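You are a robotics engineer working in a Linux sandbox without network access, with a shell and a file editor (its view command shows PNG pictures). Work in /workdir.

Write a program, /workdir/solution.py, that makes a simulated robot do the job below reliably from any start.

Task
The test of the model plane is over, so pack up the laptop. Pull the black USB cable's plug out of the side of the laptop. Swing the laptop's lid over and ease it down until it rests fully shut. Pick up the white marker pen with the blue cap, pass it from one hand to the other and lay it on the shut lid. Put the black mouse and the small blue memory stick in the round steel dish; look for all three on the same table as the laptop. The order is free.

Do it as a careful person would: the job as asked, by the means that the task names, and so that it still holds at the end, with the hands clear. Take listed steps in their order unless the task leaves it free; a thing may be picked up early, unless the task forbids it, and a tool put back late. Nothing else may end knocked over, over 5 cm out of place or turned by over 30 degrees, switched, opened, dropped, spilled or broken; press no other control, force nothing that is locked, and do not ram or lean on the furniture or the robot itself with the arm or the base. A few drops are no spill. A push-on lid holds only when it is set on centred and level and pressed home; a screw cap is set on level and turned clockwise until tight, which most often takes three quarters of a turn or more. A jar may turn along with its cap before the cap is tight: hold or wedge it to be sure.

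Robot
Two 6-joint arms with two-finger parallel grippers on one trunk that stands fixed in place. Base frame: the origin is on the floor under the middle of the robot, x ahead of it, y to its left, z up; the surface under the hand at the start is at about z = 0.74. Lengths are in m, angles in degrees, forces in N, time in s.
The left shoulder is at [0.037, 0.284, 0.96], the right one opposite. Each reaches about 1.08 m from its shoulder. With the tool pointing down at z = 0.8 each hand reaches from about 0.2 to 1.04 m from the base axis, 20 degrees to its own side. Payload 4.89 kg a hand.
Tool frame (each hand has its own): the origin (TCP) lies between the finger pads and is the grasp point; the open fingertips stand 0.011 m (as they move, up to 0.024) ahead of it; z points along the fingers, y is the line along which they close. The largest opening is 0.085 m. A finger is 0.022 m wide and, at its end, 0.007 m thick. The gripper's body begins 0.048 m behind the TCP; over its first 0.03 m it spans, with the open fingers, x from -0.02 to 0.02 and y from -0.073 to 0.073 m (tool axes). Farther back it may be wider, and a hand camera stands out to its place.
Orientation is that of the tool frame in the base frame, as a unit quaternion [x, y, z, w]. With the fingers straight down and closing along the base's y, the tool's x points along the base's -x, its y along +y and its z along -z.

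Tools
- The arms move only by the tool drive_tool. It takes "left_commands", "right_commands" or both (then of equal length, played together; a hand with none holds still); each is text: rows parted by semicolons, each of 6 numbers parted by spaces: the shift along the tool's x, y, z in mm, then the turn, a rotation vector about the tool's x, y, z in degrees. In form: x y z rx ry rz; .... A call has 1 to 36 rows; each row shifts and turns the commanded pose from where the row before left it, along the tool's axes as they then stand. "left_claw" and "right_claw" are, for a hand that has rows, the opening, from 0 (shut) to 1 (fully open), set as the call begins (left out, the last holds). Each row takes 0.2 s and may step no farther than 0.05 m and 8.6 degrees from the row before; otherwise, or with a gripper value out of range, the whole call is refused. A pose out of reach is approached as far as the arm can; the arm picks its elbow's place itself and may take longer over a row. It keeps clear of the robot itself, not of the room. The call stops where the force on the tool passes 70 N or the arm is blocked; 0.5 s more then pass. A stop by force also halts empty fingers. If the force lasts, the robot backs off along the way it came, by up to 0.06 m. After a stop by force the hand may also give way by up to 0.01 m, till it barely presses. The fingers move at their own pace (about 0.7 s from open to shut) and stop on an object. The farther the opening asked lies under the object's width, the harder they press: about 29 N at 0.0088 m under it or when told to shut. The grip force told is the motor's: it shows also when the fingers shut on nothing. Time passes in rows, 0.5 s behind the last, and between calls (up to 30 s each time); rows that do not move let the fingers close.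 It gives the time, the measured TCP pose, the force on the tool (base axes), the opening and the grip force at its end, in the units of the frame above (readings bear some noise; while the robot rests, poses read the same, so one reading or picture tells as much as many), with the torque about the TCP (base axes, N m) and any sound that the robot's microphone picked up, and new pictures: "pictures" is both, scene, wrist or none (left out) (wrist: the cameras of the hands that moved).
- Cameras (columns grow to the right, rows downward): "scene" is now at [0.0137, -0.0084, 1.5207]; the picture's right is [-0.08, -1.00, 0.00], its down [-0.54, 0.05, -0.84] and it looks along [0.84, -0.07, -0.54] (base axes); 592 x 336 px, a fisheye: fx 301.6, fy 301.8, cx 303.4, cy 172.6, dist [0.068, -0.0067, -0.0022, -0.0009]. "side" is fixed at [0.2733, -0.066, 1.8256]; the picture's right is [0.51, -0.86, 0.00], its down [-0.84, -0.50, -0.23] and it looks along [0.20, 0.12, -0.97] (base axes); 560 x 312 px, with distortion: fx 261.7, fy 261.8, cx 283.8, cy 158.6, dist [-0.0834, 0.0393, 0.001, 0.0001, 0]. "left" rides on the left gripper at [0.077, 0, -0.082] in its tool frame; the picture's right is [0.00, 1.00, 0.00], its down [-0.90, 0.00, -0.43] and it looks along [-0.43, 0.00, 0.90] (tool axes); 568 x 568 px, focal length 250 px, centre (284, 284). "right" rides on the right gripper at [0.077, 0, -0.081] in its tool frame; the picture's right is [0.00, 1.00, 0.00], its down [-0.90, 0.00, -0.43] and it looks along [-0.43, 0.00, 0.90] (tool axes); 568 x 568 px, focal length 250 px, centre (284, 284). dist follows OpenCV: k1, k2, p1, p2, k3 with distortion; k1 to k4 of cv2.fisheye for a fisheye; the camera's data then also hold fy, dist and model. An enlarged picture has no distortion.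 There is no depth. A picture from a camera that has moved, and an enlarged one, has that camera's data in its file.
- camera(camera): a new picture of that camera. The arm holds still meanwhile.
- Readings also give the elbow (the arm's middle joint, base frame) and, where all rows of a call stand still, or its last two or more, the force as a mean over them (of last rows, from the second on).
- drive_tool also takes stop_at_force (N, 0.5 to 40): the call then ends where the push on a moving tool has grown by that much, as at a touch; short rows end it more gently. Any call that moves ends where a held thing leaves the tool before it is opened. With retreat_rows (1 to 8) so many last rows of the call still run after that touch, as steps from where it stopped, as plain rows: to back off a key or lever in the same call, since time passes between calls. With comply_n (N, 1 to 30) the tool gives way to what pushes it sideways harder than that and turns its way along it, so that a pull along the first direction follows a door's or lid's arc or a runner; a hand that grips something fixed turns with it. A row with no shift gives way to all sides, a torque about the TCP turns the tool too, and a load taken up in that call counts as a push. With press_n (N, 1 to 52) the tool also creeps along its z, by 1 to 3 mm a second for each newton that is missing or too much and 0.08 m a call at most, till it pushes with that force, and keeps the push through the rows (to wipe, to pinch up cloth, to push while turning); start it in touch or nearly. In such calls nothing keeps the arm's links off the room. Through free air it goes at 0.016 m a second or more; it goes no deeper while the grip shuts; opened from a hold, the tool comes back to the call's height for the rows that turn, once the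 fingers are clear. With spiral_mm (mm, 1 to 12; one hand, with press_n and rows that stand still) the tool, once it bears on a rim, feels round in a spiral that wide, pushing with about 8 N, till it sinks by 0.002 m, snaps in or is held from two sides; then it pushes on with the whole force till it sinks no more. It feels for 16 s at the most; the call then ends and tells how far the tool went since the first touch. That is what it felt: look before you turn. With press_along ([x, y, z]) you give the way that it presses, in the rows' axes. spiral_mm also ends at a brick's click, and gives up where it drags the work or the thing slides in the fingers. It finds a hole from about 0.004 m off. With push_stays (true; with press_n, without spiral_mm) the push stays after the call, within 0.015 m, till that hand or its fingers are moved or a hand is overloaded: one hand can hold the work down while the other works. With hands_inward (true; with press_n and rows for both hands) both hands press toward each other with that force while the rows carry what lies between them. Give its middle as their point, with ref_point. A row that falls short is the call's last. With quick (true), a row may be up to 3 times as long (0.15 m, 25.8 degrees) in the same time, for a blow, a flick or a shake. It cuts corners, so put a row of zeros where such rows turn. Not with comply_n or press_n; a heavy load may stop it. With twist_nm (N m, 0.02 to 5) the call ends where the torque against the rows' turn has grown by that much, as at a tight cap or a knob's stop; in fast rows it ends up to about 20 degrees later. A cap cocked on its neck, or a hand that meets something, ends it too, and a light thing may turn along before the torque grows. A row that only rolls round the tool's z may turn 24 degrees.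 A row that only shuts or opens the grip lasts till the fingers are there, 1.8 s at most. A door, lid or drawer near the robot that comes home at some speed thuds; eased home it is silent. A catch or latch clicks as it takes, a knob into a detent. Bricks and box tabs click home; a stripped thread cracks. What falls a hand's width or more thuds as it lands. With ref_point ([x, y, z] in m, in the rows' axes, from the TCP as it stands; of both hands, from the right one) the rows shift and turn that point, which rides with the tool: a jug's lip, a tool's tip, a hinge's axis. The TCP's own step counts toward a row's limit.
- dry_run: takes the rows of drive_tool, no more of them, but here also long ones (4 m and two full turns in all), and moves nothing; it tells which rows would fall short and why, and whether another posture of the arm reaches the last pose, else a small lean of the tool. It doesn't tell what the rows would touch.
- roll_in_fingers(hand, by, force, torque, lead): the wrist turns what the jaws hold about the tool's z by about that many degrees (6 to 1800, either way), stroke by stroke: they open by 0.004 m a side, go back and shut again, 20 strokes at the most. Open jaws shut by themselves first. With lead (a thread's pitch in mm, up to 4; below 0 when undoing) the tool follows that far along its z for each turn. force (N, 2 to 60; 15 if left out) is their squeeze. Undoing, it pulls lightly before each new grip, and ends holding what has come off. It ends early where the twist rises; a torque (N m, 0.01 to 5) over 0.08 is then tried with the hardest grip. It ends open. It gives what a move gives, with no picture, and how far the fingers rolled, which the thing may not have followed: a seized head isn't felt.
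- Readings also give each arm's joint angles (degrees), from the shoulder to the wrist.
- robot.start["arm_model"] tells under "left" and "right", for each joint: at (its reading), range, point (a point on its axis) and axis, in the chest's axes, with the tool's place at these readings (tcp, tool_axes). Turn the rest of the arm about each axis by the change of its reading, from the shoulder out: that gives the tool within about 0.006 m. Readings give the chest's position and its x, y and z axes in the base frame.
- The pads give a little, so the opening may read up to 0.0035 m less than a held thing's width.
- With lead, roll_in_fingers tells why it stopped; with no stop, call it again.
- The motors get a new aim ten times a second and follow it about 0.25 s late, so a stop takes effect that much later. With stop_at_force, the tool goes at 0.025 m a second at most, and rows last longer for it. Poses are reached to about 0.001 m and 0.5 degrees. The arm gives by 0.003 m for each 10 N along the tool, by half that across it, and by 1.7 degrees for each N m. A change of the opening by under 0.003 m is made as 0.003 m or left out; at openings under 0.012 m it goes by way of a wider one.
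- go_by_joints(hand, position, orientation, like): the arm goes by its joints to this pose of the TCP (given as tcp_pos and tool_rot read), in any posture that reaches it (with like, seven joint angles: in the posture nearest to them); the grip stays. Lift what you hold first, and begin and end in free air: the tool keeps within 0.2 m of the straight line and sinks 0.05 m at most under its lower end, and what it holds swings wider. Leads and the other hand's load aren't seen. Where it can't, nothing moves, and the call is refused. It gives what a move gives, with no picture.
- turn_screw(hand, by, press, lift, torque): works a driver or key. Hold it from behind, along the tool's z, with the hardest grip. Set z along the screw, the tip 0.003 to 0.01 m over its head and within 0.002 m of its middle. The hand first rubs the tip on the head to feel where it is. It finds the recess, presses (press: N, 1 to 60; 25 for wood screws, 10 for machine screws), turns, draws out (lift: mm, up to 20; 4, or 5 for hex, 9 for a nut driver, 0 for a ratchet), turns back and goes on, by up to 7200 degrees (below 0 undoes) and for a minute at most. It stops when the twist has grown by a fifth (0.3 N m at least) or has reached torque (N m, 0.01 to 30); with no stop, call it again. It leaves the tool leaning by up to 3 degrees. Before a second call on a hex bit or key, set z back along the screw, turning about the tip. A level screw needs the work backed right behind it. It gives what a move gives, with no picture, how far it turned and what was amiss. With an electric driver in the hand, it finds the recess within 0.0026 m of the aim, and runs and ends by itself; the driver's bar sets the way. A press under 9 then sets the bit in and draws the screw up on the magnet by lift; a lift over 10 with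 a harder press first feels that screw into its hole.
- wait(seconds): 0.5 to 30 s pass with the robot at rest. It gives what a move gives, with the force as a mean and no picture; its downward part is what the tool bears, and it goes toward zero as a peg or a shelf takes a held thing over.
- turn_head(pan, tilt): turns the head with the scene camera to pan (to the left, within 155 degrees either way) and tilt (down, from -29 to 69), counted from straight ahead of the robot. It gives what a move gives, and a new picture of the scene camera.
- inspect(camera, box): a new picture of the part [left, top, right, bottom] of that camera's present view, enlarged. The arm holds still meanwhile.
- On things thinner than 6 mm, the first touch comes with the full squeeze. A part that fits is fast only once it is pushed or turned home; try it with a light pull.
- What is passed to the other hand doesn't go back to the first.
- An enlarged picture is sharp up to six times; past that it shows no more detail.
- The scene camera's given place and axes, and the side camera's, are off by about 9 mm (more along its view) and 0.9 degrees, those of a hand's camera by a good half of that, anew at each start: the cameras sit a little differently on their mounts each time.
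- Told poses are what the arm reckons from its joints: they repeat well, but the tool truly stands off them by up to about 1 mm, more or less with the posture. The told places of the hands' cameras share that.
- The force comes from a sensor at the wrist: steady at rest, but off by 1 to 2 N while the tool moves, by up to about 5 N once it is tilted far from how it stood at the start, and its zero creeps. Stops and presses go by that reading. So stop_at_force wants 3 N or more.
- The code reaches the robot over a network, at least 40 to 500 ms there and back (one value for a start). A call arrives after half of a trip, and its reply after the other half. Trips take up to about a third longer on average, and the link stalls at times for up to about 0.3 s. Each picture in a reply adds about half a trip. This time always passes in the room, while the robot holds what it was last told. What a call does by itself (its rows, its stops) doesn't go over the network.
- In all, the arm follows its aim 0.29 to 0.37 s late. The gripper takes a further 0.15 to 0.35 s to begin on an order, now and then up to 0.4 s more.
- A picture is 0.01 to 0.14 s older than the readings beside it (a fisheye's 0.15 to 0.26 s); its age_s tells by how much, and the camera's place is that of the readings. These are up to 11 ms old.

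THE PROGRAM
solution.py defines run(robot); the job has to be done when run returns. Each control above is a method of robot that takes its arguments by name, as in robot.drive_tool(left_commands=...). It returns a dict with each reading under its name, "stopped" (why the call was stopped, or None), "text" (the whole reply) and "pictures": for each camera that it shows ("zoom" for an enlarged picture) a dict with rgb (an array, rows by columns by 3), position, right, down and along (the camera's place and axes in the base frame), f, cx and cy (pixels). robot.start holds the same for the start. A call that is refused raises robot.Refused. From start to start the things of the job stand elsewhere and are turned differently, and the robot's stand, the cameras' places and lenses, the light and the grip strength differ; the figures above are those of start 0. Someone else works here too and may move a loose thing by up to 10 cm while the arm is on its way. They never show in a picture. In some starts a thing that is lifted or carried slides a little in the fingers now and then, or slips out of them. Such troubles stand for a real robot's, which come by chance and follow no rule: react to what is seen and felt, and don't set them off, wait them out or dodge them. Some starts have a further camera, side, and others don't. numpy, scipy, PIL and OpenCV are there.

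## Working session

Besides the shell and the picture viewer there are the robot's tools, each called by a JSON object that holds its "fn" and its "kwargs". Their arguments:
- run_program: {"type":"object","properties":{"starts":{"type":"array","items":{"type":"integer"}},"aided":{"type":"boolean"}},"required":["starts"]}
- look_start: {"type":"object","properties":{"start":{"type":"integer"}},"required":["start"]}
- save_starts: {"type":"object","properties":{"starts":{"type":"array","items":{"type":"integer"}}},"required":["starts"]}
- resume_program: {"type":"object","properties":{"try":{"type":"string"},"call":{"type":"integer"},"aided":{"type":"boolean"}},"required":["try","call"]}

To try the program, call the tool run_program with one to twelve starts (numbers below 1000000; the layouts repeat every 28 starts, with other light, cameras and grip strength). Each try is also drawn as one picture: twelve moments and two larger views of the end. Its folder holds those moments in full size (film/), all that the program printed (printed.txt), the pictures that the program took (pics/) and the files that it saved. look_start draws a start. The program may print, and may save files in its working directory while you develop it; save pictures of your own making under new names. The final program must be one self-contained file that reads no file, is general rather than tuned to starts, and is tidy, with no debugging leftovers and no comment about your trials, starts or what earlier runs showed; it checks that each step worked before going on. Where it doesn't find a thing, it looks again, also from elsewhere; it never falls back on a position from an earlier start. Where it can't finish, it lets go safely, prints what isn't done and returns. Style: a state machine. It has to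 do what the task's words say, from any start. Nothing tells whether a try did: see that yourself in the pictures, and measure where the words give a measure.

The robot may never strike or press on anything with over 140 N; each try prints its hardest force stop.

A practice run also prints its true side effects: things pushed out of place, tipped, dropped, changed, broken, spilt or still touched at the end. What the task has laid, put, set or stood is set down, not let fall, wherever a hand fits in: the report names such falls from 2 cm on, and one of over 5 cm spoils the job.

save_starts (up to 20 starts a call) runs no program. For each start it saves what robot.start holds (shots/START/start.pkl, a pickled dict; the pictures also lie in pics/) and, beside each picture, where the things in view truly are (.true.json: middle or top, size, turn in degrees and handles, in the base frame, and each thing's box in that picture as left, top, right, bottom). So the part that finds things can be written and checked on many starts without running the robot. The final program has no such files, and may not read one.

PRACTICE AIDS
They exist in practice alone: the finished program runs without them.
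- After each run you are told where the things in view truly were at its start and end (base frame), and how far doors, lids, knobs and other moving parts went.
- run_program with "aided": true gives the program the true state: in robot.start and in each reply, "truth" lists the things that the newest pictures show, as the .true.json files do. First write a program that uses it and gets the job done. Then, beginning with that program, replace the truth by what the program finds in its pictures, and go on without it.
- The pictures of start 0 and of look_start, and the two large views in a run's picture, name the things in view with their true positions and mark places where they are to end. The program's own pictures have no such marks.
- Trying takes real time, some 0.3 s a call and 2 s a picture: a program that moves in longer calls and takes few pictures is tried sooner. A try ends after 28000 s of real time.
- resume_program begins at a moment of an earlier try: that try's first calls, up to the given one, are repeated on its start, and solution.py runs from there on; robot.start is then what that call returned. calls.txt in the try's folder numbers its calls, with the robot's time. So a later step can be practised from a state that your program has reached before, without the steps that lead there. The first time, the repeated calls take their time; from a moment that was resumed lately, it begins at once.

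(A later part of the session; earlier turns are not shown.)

View /workdir/runs/036_start213/film.png

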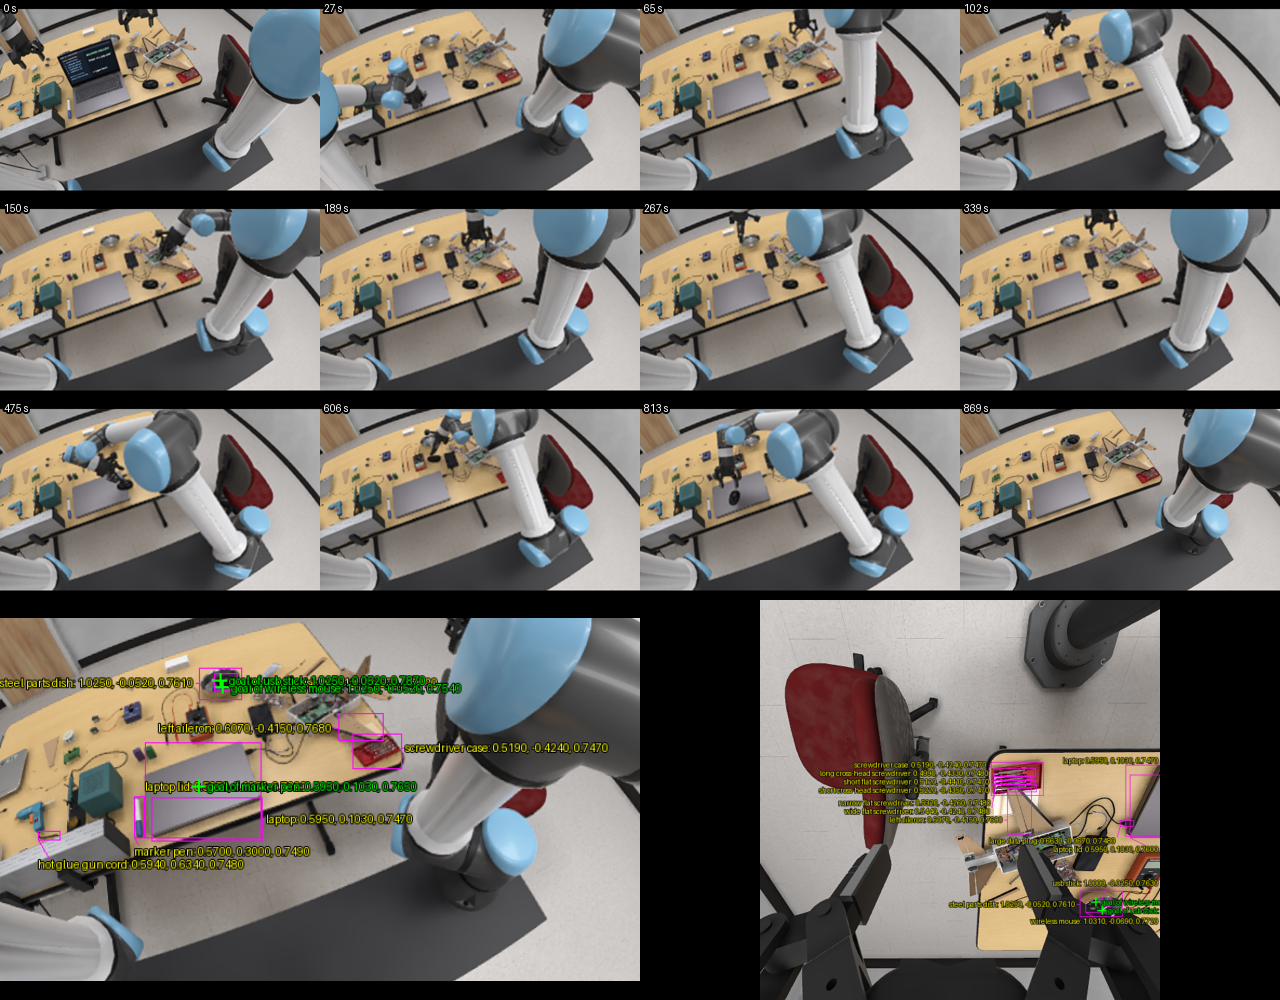

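{"fn": "run_program", "kwargs": {"starts": [250,251,252,253,254,255,256], "aided": false}}

```text
start 250: the program ran to its end; ended at 560 s after 247 calls; force stops 0; side effects: none; picture: runs/037_start250/film.png
truly, at the start (base frame, m): large data plug middle [0.613, -0.067, 0.748], turned 0.0 degrees; laptop lid middle [0.687, 0.103, 0.859], turned to 108.0 degrees (shut 0.0, open 130.0); marker pen middle [0.502, 0.483, 0.749], turned -74.0 degrees; laptop middle [0.545, 0.103, 0.747], turned 90.0 degrees; wireless mouse middle [0.486, -0.191, 0.758], turned 69.0 degrees; dish top [0.993, -0.064, 0.754], turned 6.0 degrees; usb stick middle [0.45, -0.29, 0.744], turned 90.0 degrees; steel parts dish middle [0.993, -0.064, 0.761], turned 6.0 degrees; soldering station plug middle [0.472, 0.4, 0.818], turned 90.0 degrees; ctrl key middle [0.535, 0.235, 0.756], slid to -0.0 (shut 0.0, open 0.001); fn key middle [0.535, 0.215, 0.756], slid to -0.0 (shut 0.0, open 0.001); menu key middle [0.535, 0.196, 0.756], slid to -0.0 (shut 0.0, open 0.001); shift key middle [0.556, 0.225, 0.756], slid to -0.0 (shut 0.0, open 0.001); letter z key middle [0.556, 0.194, 0.756], slid to -0.0 (shut 0.0, open 0.001); alt key middle [0.535, 0.177, 0.756], slid to -0.0 (shut 0.0, open 0.001); caps key middle [0.575, 0.23, 0.756], slid to -0.0 (shut 0.0, open 0.001)
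truly, at the end (base frame, m): large data plug middle [0.615, -0.102, 0.746], turned -8.0 degrees; laptop lid middle [0.545, 0.103, 0.76], turned to -0.0 degrees (shut 0.0, open 130.0); marker pen middle [0.547, 0.109, 0.77], turned 177.0 degrees; laptop middle [0.545, 0.103, 0.747], turned 90.0 degrees; wireless mouse middle [0.976, -0.053, 0.772], turned 38.0 degrees; dish top [0.992, -0.064, 0.754], turned 6.0 degrees; usb stick middle [1.009, -0.097, 0.758], turned 37.0 degrees; steel parts dish middle [0.992, -0.064, 0.761], turned 6.0 degrees; soldering station plug middle [0.472, 0.4, 0.818], turned 90.0 degrees; hot glue gun cord middle [0.544, 0.634, 0.748]; short flat screwdriver middle [0.462, -0.441, 0.747], turned 98.0 degrees; long cross-head screwdriver middle [0.449, -0.433, 0.748], turned 98.0 degrees; short cross-head screwdriver middle [0.472, -0.435, 0.747], turned 98.0 degrees; narrow flat screwdriver middle [0.482, -0.426, 0.748], turned 98.0 degrees; wide flat screwdriver middle [0.494, -0.424, 0.748], turned 98.0 degrees; left aileron middle [0.557, -0.415, 0.768], turned to -0.0 degrees (shut 0.0, open 30.0)
truly, parts that move: laptop lid turns from 0 (shut) to 130 (open) degrees: 108 at the start, -0 to 108 on the way, -0 at the end; ctrl key slides from 0 (shut) to 1 (open) mm: -0 at the start, -0 to -0 on the way, -0 at the end; fn key slides from 0 (shut) to 1 (open) mm: -0 at the start, -0 to -0 on the way, -0 at the end; menu key slides from 0 (shut) to 1 (open) mm: -0 at the start, -0 to -0 on the way, -0 at the end; shift key slides from 0 (shut) to 1 (open) mm: -0 at the start, -0 to -0 on the way, -0 at the end; letter z key slides from 0 (shut) to 1 (open) mm: -0 at the start, -0 to -0 on the way, -0 at the end; alt key slides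 from 0 (shut) to 1 (open) mm: -0 at the start, -0 to -0 on the way, -0 at the end; caps key slides from 0 (shut) to 1 (open) mm: -0 at the start, -0 to -0 on the way, -0 at the end
GRASP: the memory stick no longer lies where it was
The laptop is packed up.

start 251: the program ran to its end; ended at 518 s after 219 calls; force stops 0; side effects: none; picture: runs/037_start251/film.png
truly, at the start (base frame, m): large data plug middle [0.614, -0.117, 0.748], turned 0.0 degrees; laptop lid middle [0.687, 0.054, 0.859], turned to 108.0 degrees (shut 0.0, open 130.0); marker pen middle [0.546, 0.253, 0.749], turned -11.0 degrees; laptop middle [0.545, 0.054, 0.747], turned 90.0 degrees; wireless mouse middle [0.486, -0.24, 0.758], turned 69.0 degrees; dish top [1.048, -0.101, 0.754], turned -168.0 degrees; usb stick middle [0.45, -0.34, 0.744], turned 90.0 degrees; steel parts dish middle [1.048, -0.101, 0.761], turned -168.0 degrees; soldering station plug middle [0.472, 0.35, 0.818], turned 90.0 degrees; ctrl key middle [0.535, 0.186, 0.756], slid to -0.0 (shut 0.0, open 0.001); fn key middle [0.535, 0.165, 0.756], slid to -0.0 (shut 0.0, open 0.001); shift key middle [0.556, 0.175, 0.756], slid to -0.0 (shut 0.0, open 0.001); caps key middle [0.575, 0.18, 0.756], slid to -0.0 (shut 0.0, open 0.001); menu key middle [0.535, 0.146, 0.756], slid to -0.0 (shut 0.0, open 0.001); letter z key middle [0.556, 0.144, 0.756], slid to -0.0 (shut 0.0, open 0.001); tab key middle [0.594, 0.183, 0.756], slid to -0.0 (shut 0.0, open 0.001)
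truly, at the end (base frame, m): large data plug middle [0.615, -0.151, 0.746], turned -8.0 degrees; laptop lid middle [0.545, 0.054, 0.76], turned to -0.0 degrees (shut 0.0, open 130.0); marker pen middle [0.547, 0.063, 0.771], turned -180.0 degrees; laptop middle [0.545, 0.054, 0.747], turned 90.0 degrees; wireless mouse middle [1.035, -0.091, 0.772], turned 33.0 degrees; dish top [1.048, -0.101, 0.754], turned -168.0 degrees; usb stick middle [1.064, -0.133, 0.758], turned 34.0 degrees; steel parts dish middle [1.048, -0.101, 0.761], turned -168.0 degrees; short flat screwdriver middle [0.462, -0.491, 0.747], turned 98.0 degrees; long cross-head screwdriver middle [0.449, -0.483, 0.748], turned 98.0 degrees; short cross-head screwdriver middle [0.472, -0.485, 0.747], turned 98.0 degrees; soldering station plug middle [0.472, 0.35, 0.818], turned 90.0 degrees; hot glue gun cord middle [0.544, 0.585, 0.748]; narrow flat screwdriver middle [0.482, -0.475, 0.748], turned 98.0 degrees; wide flat screwdriver middle [0.494, -0.474, 0.748], turned 98.0 degrees; left aileron middle [0.557, -0.465, 0.768], turned to -0.0 degrees (shut 0.0, open 30.0)
truly, parts that move: laptop lid turns from 0 (shut) to 130 (open) degrees: 108 at the start, -0 to 108 on the way, -0 at the end; ctrl key slides from 0 (shut) to 1 (open) mm: -0 at the start, -0 to -0 on the way, -0 at the end; fn key slides from 0 (shut) to 1 (open) mm: -0 at the start, -0 to -0 on the way, -0 at the end; shift key slides from 0 (shut) to 1 (open) mm: -0 at the start, -0 to -0 on the way, -0 at the end; caps key slides from 0 (shut) to 1 (open) mm: -0 at the start, -0 to -0 on the way, -0 at the end; menu key slides from 0 (shut) to 1 (open) mm: -0 at the start, -0 to -0 on the way, -0 at the end; letter z key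 slides from 0 (shut) to 1 (open) mm: -0 at the start, -0 to -0 on the way, -0 at the end; tab key slides from 0 (shut) to 1 (open) mm: -0 at the start, -0 to -0 on the way, -0 at the end
The laptop is packed up.

start 252: the program ran to its end; ended at 455 s after 217 calls; force stops 0; side effects: none; picture: runs/037_start252/film.png
truly, at the start (base frame, m): large data plug middle [0.53, -0.073, 0.748], turned -6.0 degrees; laptop lid middle [0.621, 0.089, 0.859], turned to 108.1 degrees (shut 0.0, open 130.0); marker pen middle [0.47, 0.3, 0.749], turned -180.0 degrees; laptop middle [0.48, 0.104, 0.747], turned 84.0 degrees; wireless mouse middle [0.436, -0.19, 0.758], turned 69.0 degrees; dish top [0.91, -0.065, 0.754], turned 90.0 degrees; usb stick middle [0.4, -0.29, 0.744], turned 90.0 degrees; steel parts dish middle [0.91, -0.065, 0.761], turned 90.0 degrees; right mouse button middle [0.454, -0.172, 0.764], slid to -0.0 (shut 0.0, open 0.001); mouse wheel middle [0.446, -0.166, 0.761], turned to -0.0 degrees (shut 0.0, open 360.0); left mouse button middle [0.435, -0.165, 0.764], slid to -0.0 (shut 0.0, open 0.001); servo power cable middle [0.521, -0.172, 0.747]; usb data cable middle [0.532, -0.174, 0.746]; small data plug middle [0.612, -0.228, 0.754], turned -159.0 degrees; cross servo horn middle [0.57, -0.208, 0.742], turned 112.0 degrees; white jumper wire middle [0.547, -0.15, 0.741]
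truly, at the end (base frame, m): large data plug middle [0.523, -0.102, 0.745], turned -7.0 degrees; laptop lid middle [0.48, 0.104, 0.76], turned to -0.0 degrees (shut 0.0, open 130.0); marker pen middle [0.481, 0.099, 0.77], turned 174.0 degrees; laptop middle [0.48, 0.104, 0.747], turned 84.0 degrees; wireless mouse middle [0.894, -0.057, 0.772], turned -141.0 degrees; dish top [0.91, -0.065, 0.754], turned 90.0 degrees; usb stick middle [0.927, -0.096, 0.758], turned -141.0 degrees; steel parts dish middle [0.91, -0.065, 0.761], turned 90.0 degrees; hot glue gun plug middle [0.422, 0.65, 0.818], turned 90.0 degrees; soldering station plug middle [0.422, 0.4, 0.818], turned 90.0 degrees; hot glue gun cord middle [0.494, 0.635, 0.748]; soldering iron middle [0.615, 0.52, 0.785], turned -180.0 degrees; left aileron middle [0.507, -0.415, 0.768], turned to -0.0 degrees (shut 0.0, open 30.0); rudder middle [0.716, -0.54, 0.834], turned to 0.0 degrees (shut 0.0, open 30.0); short flat screwdriver middle [0.412, -0.441, 0.747], turned 98.0 degrees; short cross-head screwdriver middle [0.422, -0.435, 0.747], turned 98.0 degrees
truly, parts that move: laptop lid turns from 0 (shut) to 130 (open) degrees: 108.1 at the start, -0 to 108.1 on the way, -0 at the end; right mouse button slides from 0 (shut) to 1 (open) mm: -0 at the start, -0 to -0 on the way, -0 at the end; mouse wheel turns from 0 (shut) to 360 (open) degrees: -0 at the start, -0 to -0 on the way, -0 at the end; left mouse button slides from 0 (shut) to 1 (open) mm: -0 at the start, -0 to -0 on the way, -0 at the end; left aileron turns from 0 (shut) to 30 (open) degrees: -0 at the start, -0 to -0 on the way, -0 at the end; rudder turns from 0 (shut) to 30 (open) degrees: 0 at the start, 0 to 0 on the way, 0 at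 the end; letter a key slides from 0 (shut) to 1 (open) mm: -0 at the start, -0 to -0 on the way, -0 at the end; left elevator turns from 0 (shut) to 30 (open) degrees: -0 at the start, -0 to -0 on the way, -0 at the end
The laptop is packed up.

start 253: the program ran to its end; ended at 555 s after 217 calls; force stops 0; side effects: none; picture: runs/037_start253/film.png
truly, at the start (base frame, m): large data plug middle [0.513, -0.067, 0.748], turned 0.0 degrees; laptop lid middle [0.587, 0.103, 0.859], turned to 108.0 degrees (shut 0.0, open 130.0); marker pen middle [0.354, 0.308, 0.749], turned -161.0 degrees; laptop middle [0.445, 0.103, 0.747], turned 90.0 degrees; wireless mouse middle [0.386, -0.191, 0.758], turned 69.0 degrees; dish top [0.926, -0.055, 0.754], turned -170.0 degrees; usb stick middle [0.35, -0.29, 0.744], turned 90.0 degrees; steel parts dish middle [0.926, -0.055, 0.761], turned -170.0 degrees; three key middle [0.513, 0.181, 0.756], slid to -0.0 (shut 0.0, open 0.001); four key middle [0.513, 0.162, 0.756], slid to -0.0 (shut 0.0, open 0.001); two key middle [0.513, 0.2, 0.756], slid to -0.0 (shut 0.0, open 0.001); five key middle [0.513, 0.143, 0.756], slid to -0.0 (shut 0.0, open 0.001); letter e key middle [0.494, 0.171, 0.756], slid to -0.0 (shut 0.0, open 0.001); letter w key middle [0.494, 0.19, 0.756], slid to -0.0 (shut 0.0, open 0.001); letter r key middle [0.494, 0.152, 0.756], slid to -0.0 (shut 0.0, open 0.001); one key middle [0.513, 0.218, 0.756], slid to -0.0 (shut 0.0, open 0.001)
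truly, at the end (base frame, m): large data plug middle [0.515, -0.101, 0.746], turned -8.0 degrees; laptop lid middle [0.445, 0.104, 0.76], turned to -0.0 degrees (shut 0.0, open 130.0); marker pen middle [0.448, 0.107, 0.77], turned -180.0 degrees; laptop middle [0.445, 0.104, 0.747], turned 90.0 degrees; wireless mouse middle [0.913, -0.045, 0.772], turned -141.0 degrees; dish top [0.926, -0.055, 0.754], turned -170.0 degrees; usb stick middle [0.945, -0.086, 0.758], turned -141.0 degrees; steel parts dish middle [0.926, -0.055, 0.761], turned -170.0 degrees; hot glue gun plug middle [0.372, 0.65, 0.818], turned 90.0 degrees; soldering station plug middle [0.372, 0.4, 0.818], turned 90.0 degrees; rudder middle [0.665, -0.541, 0.834], turned to 0.0 degrees (shut 0.0, open 30.0); soldering iron middle [0.565, 0.52, 0.785], turned -180.0 degrees; hot glue gun cord middle [0.444, 0.634, 0.748]; left elevator middle [0.583, -0.571, 0.76], turned to -0.0 degrees (shut 0.0, open 30.0); soldering iron stand middle [0.54, 0.52, 0.77], turned 90.0 degrees; soldering station middle [0.535, 0.4, 0.786], turned 90.0 degrees
truly, parts that move: laptop lid turns from 0 (shut) to 130 (open) degrees: 108 at the start, -0 to 108 on the way, -0 at the end; three key slides from 0 (shut) to 1 (open) mm: -0 at the start, -0 to -0 on the way, -0 at the end; four key slides from 0 (shut) to 1 (open) mm: -0 at the start, -0 to -0 on the way, -0 at the end; two key slides from 0 (shut) to 1 (open) mm: -0 at the start, -0 to -0 on the way, -0 at the end; five key slides from 0 (shut) to 1 (open) mm: -0 at the start, -0 to -0 on the way, -0 at the end; letter e key slides from 0 (shut) to 1 (open) mm: -0 at the start, -0 to -0 on the way, -0 at the end; letter w key slides from 0 (shut) to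 1 (open) mm: -0 at the start, -0 to -0 on the way, -0 at the end; letter r key slides from 0 (shut) to 1 (open) mm: -0 at the start, -0 to -0 on the way, -0 at the end
The laptop is packed up.

start 254: the program ran to its end; ended at 485 s after 247 calls; force stops 0; side effects: none; picture: runs/037_start254/film.png
truly, at the start (base frame, m): large data plug middle [0.563, -0.117, 0.748], turned 0.0 degrees; laptop lid middle [0.637, 0.053, 0.859], turned to 108.0 degrees (shut 0.0, open 130.0); marker pen middle [0.47, 0.25, 0.749], turned -180.0 degrees; laptop middle [0.495, 0.053, 0.747], turned 90.0 degrees; wireless mouse middle [0.436, -0.241, 0.758], turned 69.0 degrees; dish top [0.925, -0.108, 0.754], turned 177.0 degrees; usb stick middle [0.4, -0.34, 0.744], turned 90.0 degrees; steel parts dish middle [0.925, -0.108, 0.761], turned 177.0 degrees; soldering station middle [0.585, 0.35, 0.786], turned 90.0 degrees; purple nine volt battery middle [0.7, 0.225, 0.764], turned 100.0 degrees; esc key middle [0.563, 0.187, 0.756], slid to -0.0 (shut 0.0, open 0.001); one key middle [0.563, 0.168, 0.756], slid to -0.0 (shut 0.0, open 0.001); tab key middle [0.544, 0.183, 0.756], slid to -0.0 (shut 0.0, open 0.001); two key middle [0.563, 0.15, 0.756], slid to -0.0 (shut 0.0, open 0.001); soldering station plug middle [0.422, 0.35, 0.818], turned 90.0 degrees; letter q key middle [0.544, 0.159, 0.756], slid to -0.0 (shut 0.0, open 0.001)
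truly, at the end (base frame, m): large data plug middle [0.565, -0.151, 0.746], turned -8.0 degrees; laptop lid middle [0.495, 0.053, 0.76], turned to -0.0 degrees (shut 0.0, open 130.0); marker pen middle [0.495, 0.048, 0.77], turned -178.0 degrees; laptop middle [0.495, 0.053, 0.747], turned 90.0 degrees; wireless mouse middle [0.913, -0.096, 0.772], turned -144.0 degrees; dish top [0.925, -0.108, 0.754], turned 177.0 degrees; usb stick middle [0.943, -0.14, 0.758], turned 36.0 degrees; steel parts dish middle [0.925, -0.108, 0.761], turned 177.0 degrees; hot glue gun plug middle [0.422, 0.6, 0.818], turned 90.0 degrees; left aileron middle [0.507, -0.465, 0.768], turned to -0.0 degrees (shut 0.0, open 30.0); hot glue gun cord middle [0.494, 0.584, 0.748]; soldering station plug middle [0.422, 0.35, 0.818], turned 90.0 degrees; short flat screwdriver middle [0.412, -0.491, 0.747], turned 98.0 degrees; short cross-head screwdriver middle [0.422, -0.485, 0.747], turned 98.0 degrees; wide flat screwdriver middle [0.444, -0.474, 0.748], turned 98.0 degrees; narrow flat screwdriver middle [0.432, -0.476, 0.748], turned 98.0 degrees
truly, parts that move: laptop lid turns from 0 (shut) to 130 (open) degrees: 108 at the start, -0 to 108 on the way, -0 at the end; esc key slides from 0 (shut) to 1 (open) mm: -0 at the start, -0 to -0 on the way, -0 at the end; one key slides from 0 (shut) to 1 (open) mm: -0 at the start, -0 to -0 on the way, -0 at the end; tab key slides from 0 (shut) to 1 (open) mm: -0 at the start, -0 to -0 on the way, -0 at the end; two key slides from 0 (shut) to 1 (open) mm: -0 at the start, -0 to -0 on the way, -0 at the end; letter q key slides from 0 (shut) to 1 (open) mm: -0 at the start, -0 to -0 on the way, -0 at the end; left aileron turns from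 0 (shut) to 30 (open) degrees: -0 at the start, -0 to -0 on the way, -0 at the end; rudder turns from 0 (shut) to 30 (open) degrees: 0 at the start, 0 to 0 on the way, 0 at the end
GRASP: the memory stick no longer lies where it was
The laptop is packed up.

start 255: the program ran to its end; ended at 561 s after 221 calls; force stops 0; side effects: none; picture: runs/037_start255/film.png
truly, at the start (base frame, m): large data plug middle [0.547, -0.062, 0.748], turned -9.0 degrees; laptop lid middle [0.647, 0.094, 0.859], turned to 108.1 degrees (shut 0.0, open 130.0); marker pen middle [0.462, 0.323, 0.749], turned 7.0 degrees; laptop middle [0.507, 0.117, 0.747], turned 81.0 degrees; wireless mouse middle [0.486, -0.191, 0.758], turned 69.0 degrees; dish top [0.96, -0.065, 0.754], turned 90.0 degrees; usb stick middle [0.45, -0.29, 0.744], turned 90.0 degrees; steel parts dish middle [0.96, -0.065, 0.761], turned 90.0 degrees; right mouse button middle [0.504, -0.172, 0.764], slid to -0.0 (shut 0.0, open 0.001); mouse wheel middle [0.496, -0.166, 0.761], turned to -0.0 degrees (shut 0.0, open 360.0); left mouse button middle [0.485, -0.165, 0.764], slid to -0.0 (shut 0.0, open 0.001); servo power cable middle [0.571, -0.172, 0.746]; usb data cable middle [0.572, -0.169, 0.746]; small data plug middle [0.662, -0.229, 0.754], turned -159.0 degrees; white jumper wire middle [0.597, -0.15, 0.741]; blue jumper wire middle [0.597, -0.142, 0.741]
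truly, at the end (base frame, m): large data plug middle [0.541, -0.096, 0.744], turned -4.0 degrees; laptop lid middle [0.507, 0.117, 0.76], turned to -0.0 degrees (shut 0.0, open 130.0); marker pen middle [0.505, 0.12, 0.772], turned -10.0 degrees; laptop middle [0.507, 0.117, 0.747], turned 81.0 degrees; wireless mouse middle [0.943, -0.055, 0.772], turned 38.0 degrees; dish top [0.96, -0.065, 0.754], turned 90.0 degrees; usb stick middle [0.977, -0.098, 0.758], turned 37.0 degrees; steel parts dish middle [0.96, -0.065, 0.761], turned 90.0 degrees; hot glue gun plug middle [0.472, 0.65, 0.818], turned 90.0 degrees; soldering station plug middle [0.472, 0.4, 0.818], turned 90.0 degrees; hot glue gun cord middle [0.544, 0.634, 0.748]; short flat screwdriver middle [0.462, -0.441, 0.747], turned 98.0 degrees; long cross-head screwdriver middle [0.449, -0.433, 0.748], turned 98.0 degrees; short cross-head screwdriver middle [0.472, -0.435, 0.747], turned 98.0 degrees; narrow flat screwdriver middle [0.482, -0.426, 0.748], turned 98.0 degrees; wide flat screwdriver middle [0.494, -0.424, 0.748], turned 98.0 degrees
truly, parts that move: laptop lid turns from 0 (shut) to 130 (open) degrees: 108.1 at the start, -0 to 108.1 on the way, -0 at the end; right mouse button slides from 0 (shut) to 1 (open) mm: -0 at the start, -0 to -0 on the way, -0 at the end; mouse wheel turns from 0 (shut) to 360 (open) degrees: -0 at the start, -0 to -0 on the way, -0 at the end; left mouse button slides from 0 (shut) to 1 (open) mm: -0 at the start, -0 to -0 on the way, -0 at the end; left aileron turns from 0 (shut) to 30 (open) degrees: -0 at the start, -0 to -0 on the way, -0 at the end; screwdriver case lid turns from 0 (shut) to 180 (open) degrees: 180 at the start, 180 to 180 on the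 way, 180 at the end; multimeter dial turns from -60 (shut) to 60 (open) degrees: -60 at the start, -60 to -60 on the way, -60 at the end; seven key slides from 0 (shut) to 1 (open) mm: -0 at the start, -0 to -0 on the way, -0 at the end
The laptop is packed up.

start 256: the program ran to its end; ended at 485 s after 219 calls; force stops 0; side effects: none; picture: runs/037_start256/film.png
truly, at the start (base frame, m): large data plug middle [0.563, -0.017, 0.748], turned 0.0 degrees; laptop lid middle [0.637, 0.153, 0.859], turned to 108.0 degrees (shut 0.0, open 130.0); marker pen middle [0.496, 0.359, 0.749], turned -173.0 degrees; laptop middle [0.495, 0.153, 0.747], turned 90.0 degrees; wireless mouse middle [0.436, -0.141, 0.758], turned 69.0 degrees; dish top [0.967, -0.018, 0.754], turned 174.0 degrees; usb stick middle [0.4, -0.24, 0.744], turned 90.0 degrees; steel parts dish middle [0.967, -0.018, 0.761], turned 174.0 degrees; right mouse button middle [0.454, -0.122, 0.764], slid to -0.0 (shut 0.0, open 0.001); mouse wheel middle [0.446, -0.116, 0.761], turned to -0.0 degrees (shut 0.0, open 360.0); left mouse button middle [0.435, -0.115, 0.764], slid to -0.0 (shut 0.0, open 0.001); small data plug middle [0.612, -0.179, 0.754], turned -159.0 degrees; servo power cable middle [0.521, -0.122, 0.746]; usb data cable middle [0.545, -0.116, 0.746]; cross servo horn middle [0.57, -0.158, 0.742], turned 112.0 degrees; white jumper wire middle [0.547, -0.1, 0.741]
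truly, at the end (base frame, m): large data plug middle [0.565, -0.052, 0.746], turned -8.0 degrees; laptop lid middle [0.495, 0.153, 0.76], turned to -0.0 degrees (shut 0.0, open 130.0); marker pen middle [0.494, 0.149, 0.77], turned -179.0 degrees; laptop middle [0.495, 0.153, 0.747], turned 90.0 degrees; wireless mouse middle [0.95, -0.01, 0.772], turned 40.0 degrees; dish top [0.967, -0.018, 0.754], turned 174.0 degrees; usb stick middle [0.986, -0.05, 0.758], turned -138.0 degrees; steel parts dish middle [0.967, -0.018, 0.761], turned 174.0 degrees; soldering station middle [0.585, 0.45, 0.786], turned 90.0 degrees; soldering iron middle [0.615, 0.57, 0.785], turned -180.0 degrees; soldering station cord middle [0.469, 0.445, 0.752]; soldering iron stand middle [0.59, 0.57, 0.77], turned 90.0 degrees; rudder middle [0.715, -0.491, 0.834], turned to 0.0 degrees (shut 0.0, open 30.0); left elevator middle [0.633, -0.521, 0.76], turned to -0.0 degrees (shut 0.0, open 30.0); short flat screwdriver middle [0.412, -0.391, 0.747], turned 98.0 degrees; short cross-head screwdriver middle [0.422, -0.385, 0.747], turned 98.0 degrees
truly, parts that move: laptop lid turns from 0 (shut) to 130 (open) degrees: 108 at the start, -0 to 108 on the way, -0 at the end; right mouse button slides from 0 (shut) to 1 (open) mm: -0 at the start, -0 to -0 on the way, -0 at the end; mouse wheel turns from 0 (shut) to 360 (open) degrees: -0 at the start, -0 to -0 on the way, -0 at the end; left mouse button slides from 0 (shut) to 1 (open) mm: -0 at the start, -0 to -0 on the way, -0 at the end; rudder turns from 0 (shut) to 30 (open) degrees: 0 at the start, 0 to 0 on the way, 0 at the end; left elevator turns from 0 (shut) to 30 (open) degrees: -0 at the start, -0 to -0 on the way, -0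 at the end; left aileron turns from 0 (shut) to 30 (open) degrees: -0 at the start, -0 to -0 on the way, -0 at the end; seven key slides from 0 (shut) to 1 (open) mm: -0 at the start, -0 to -0 on the way, -0 at the end
The laptop is packed up.
```

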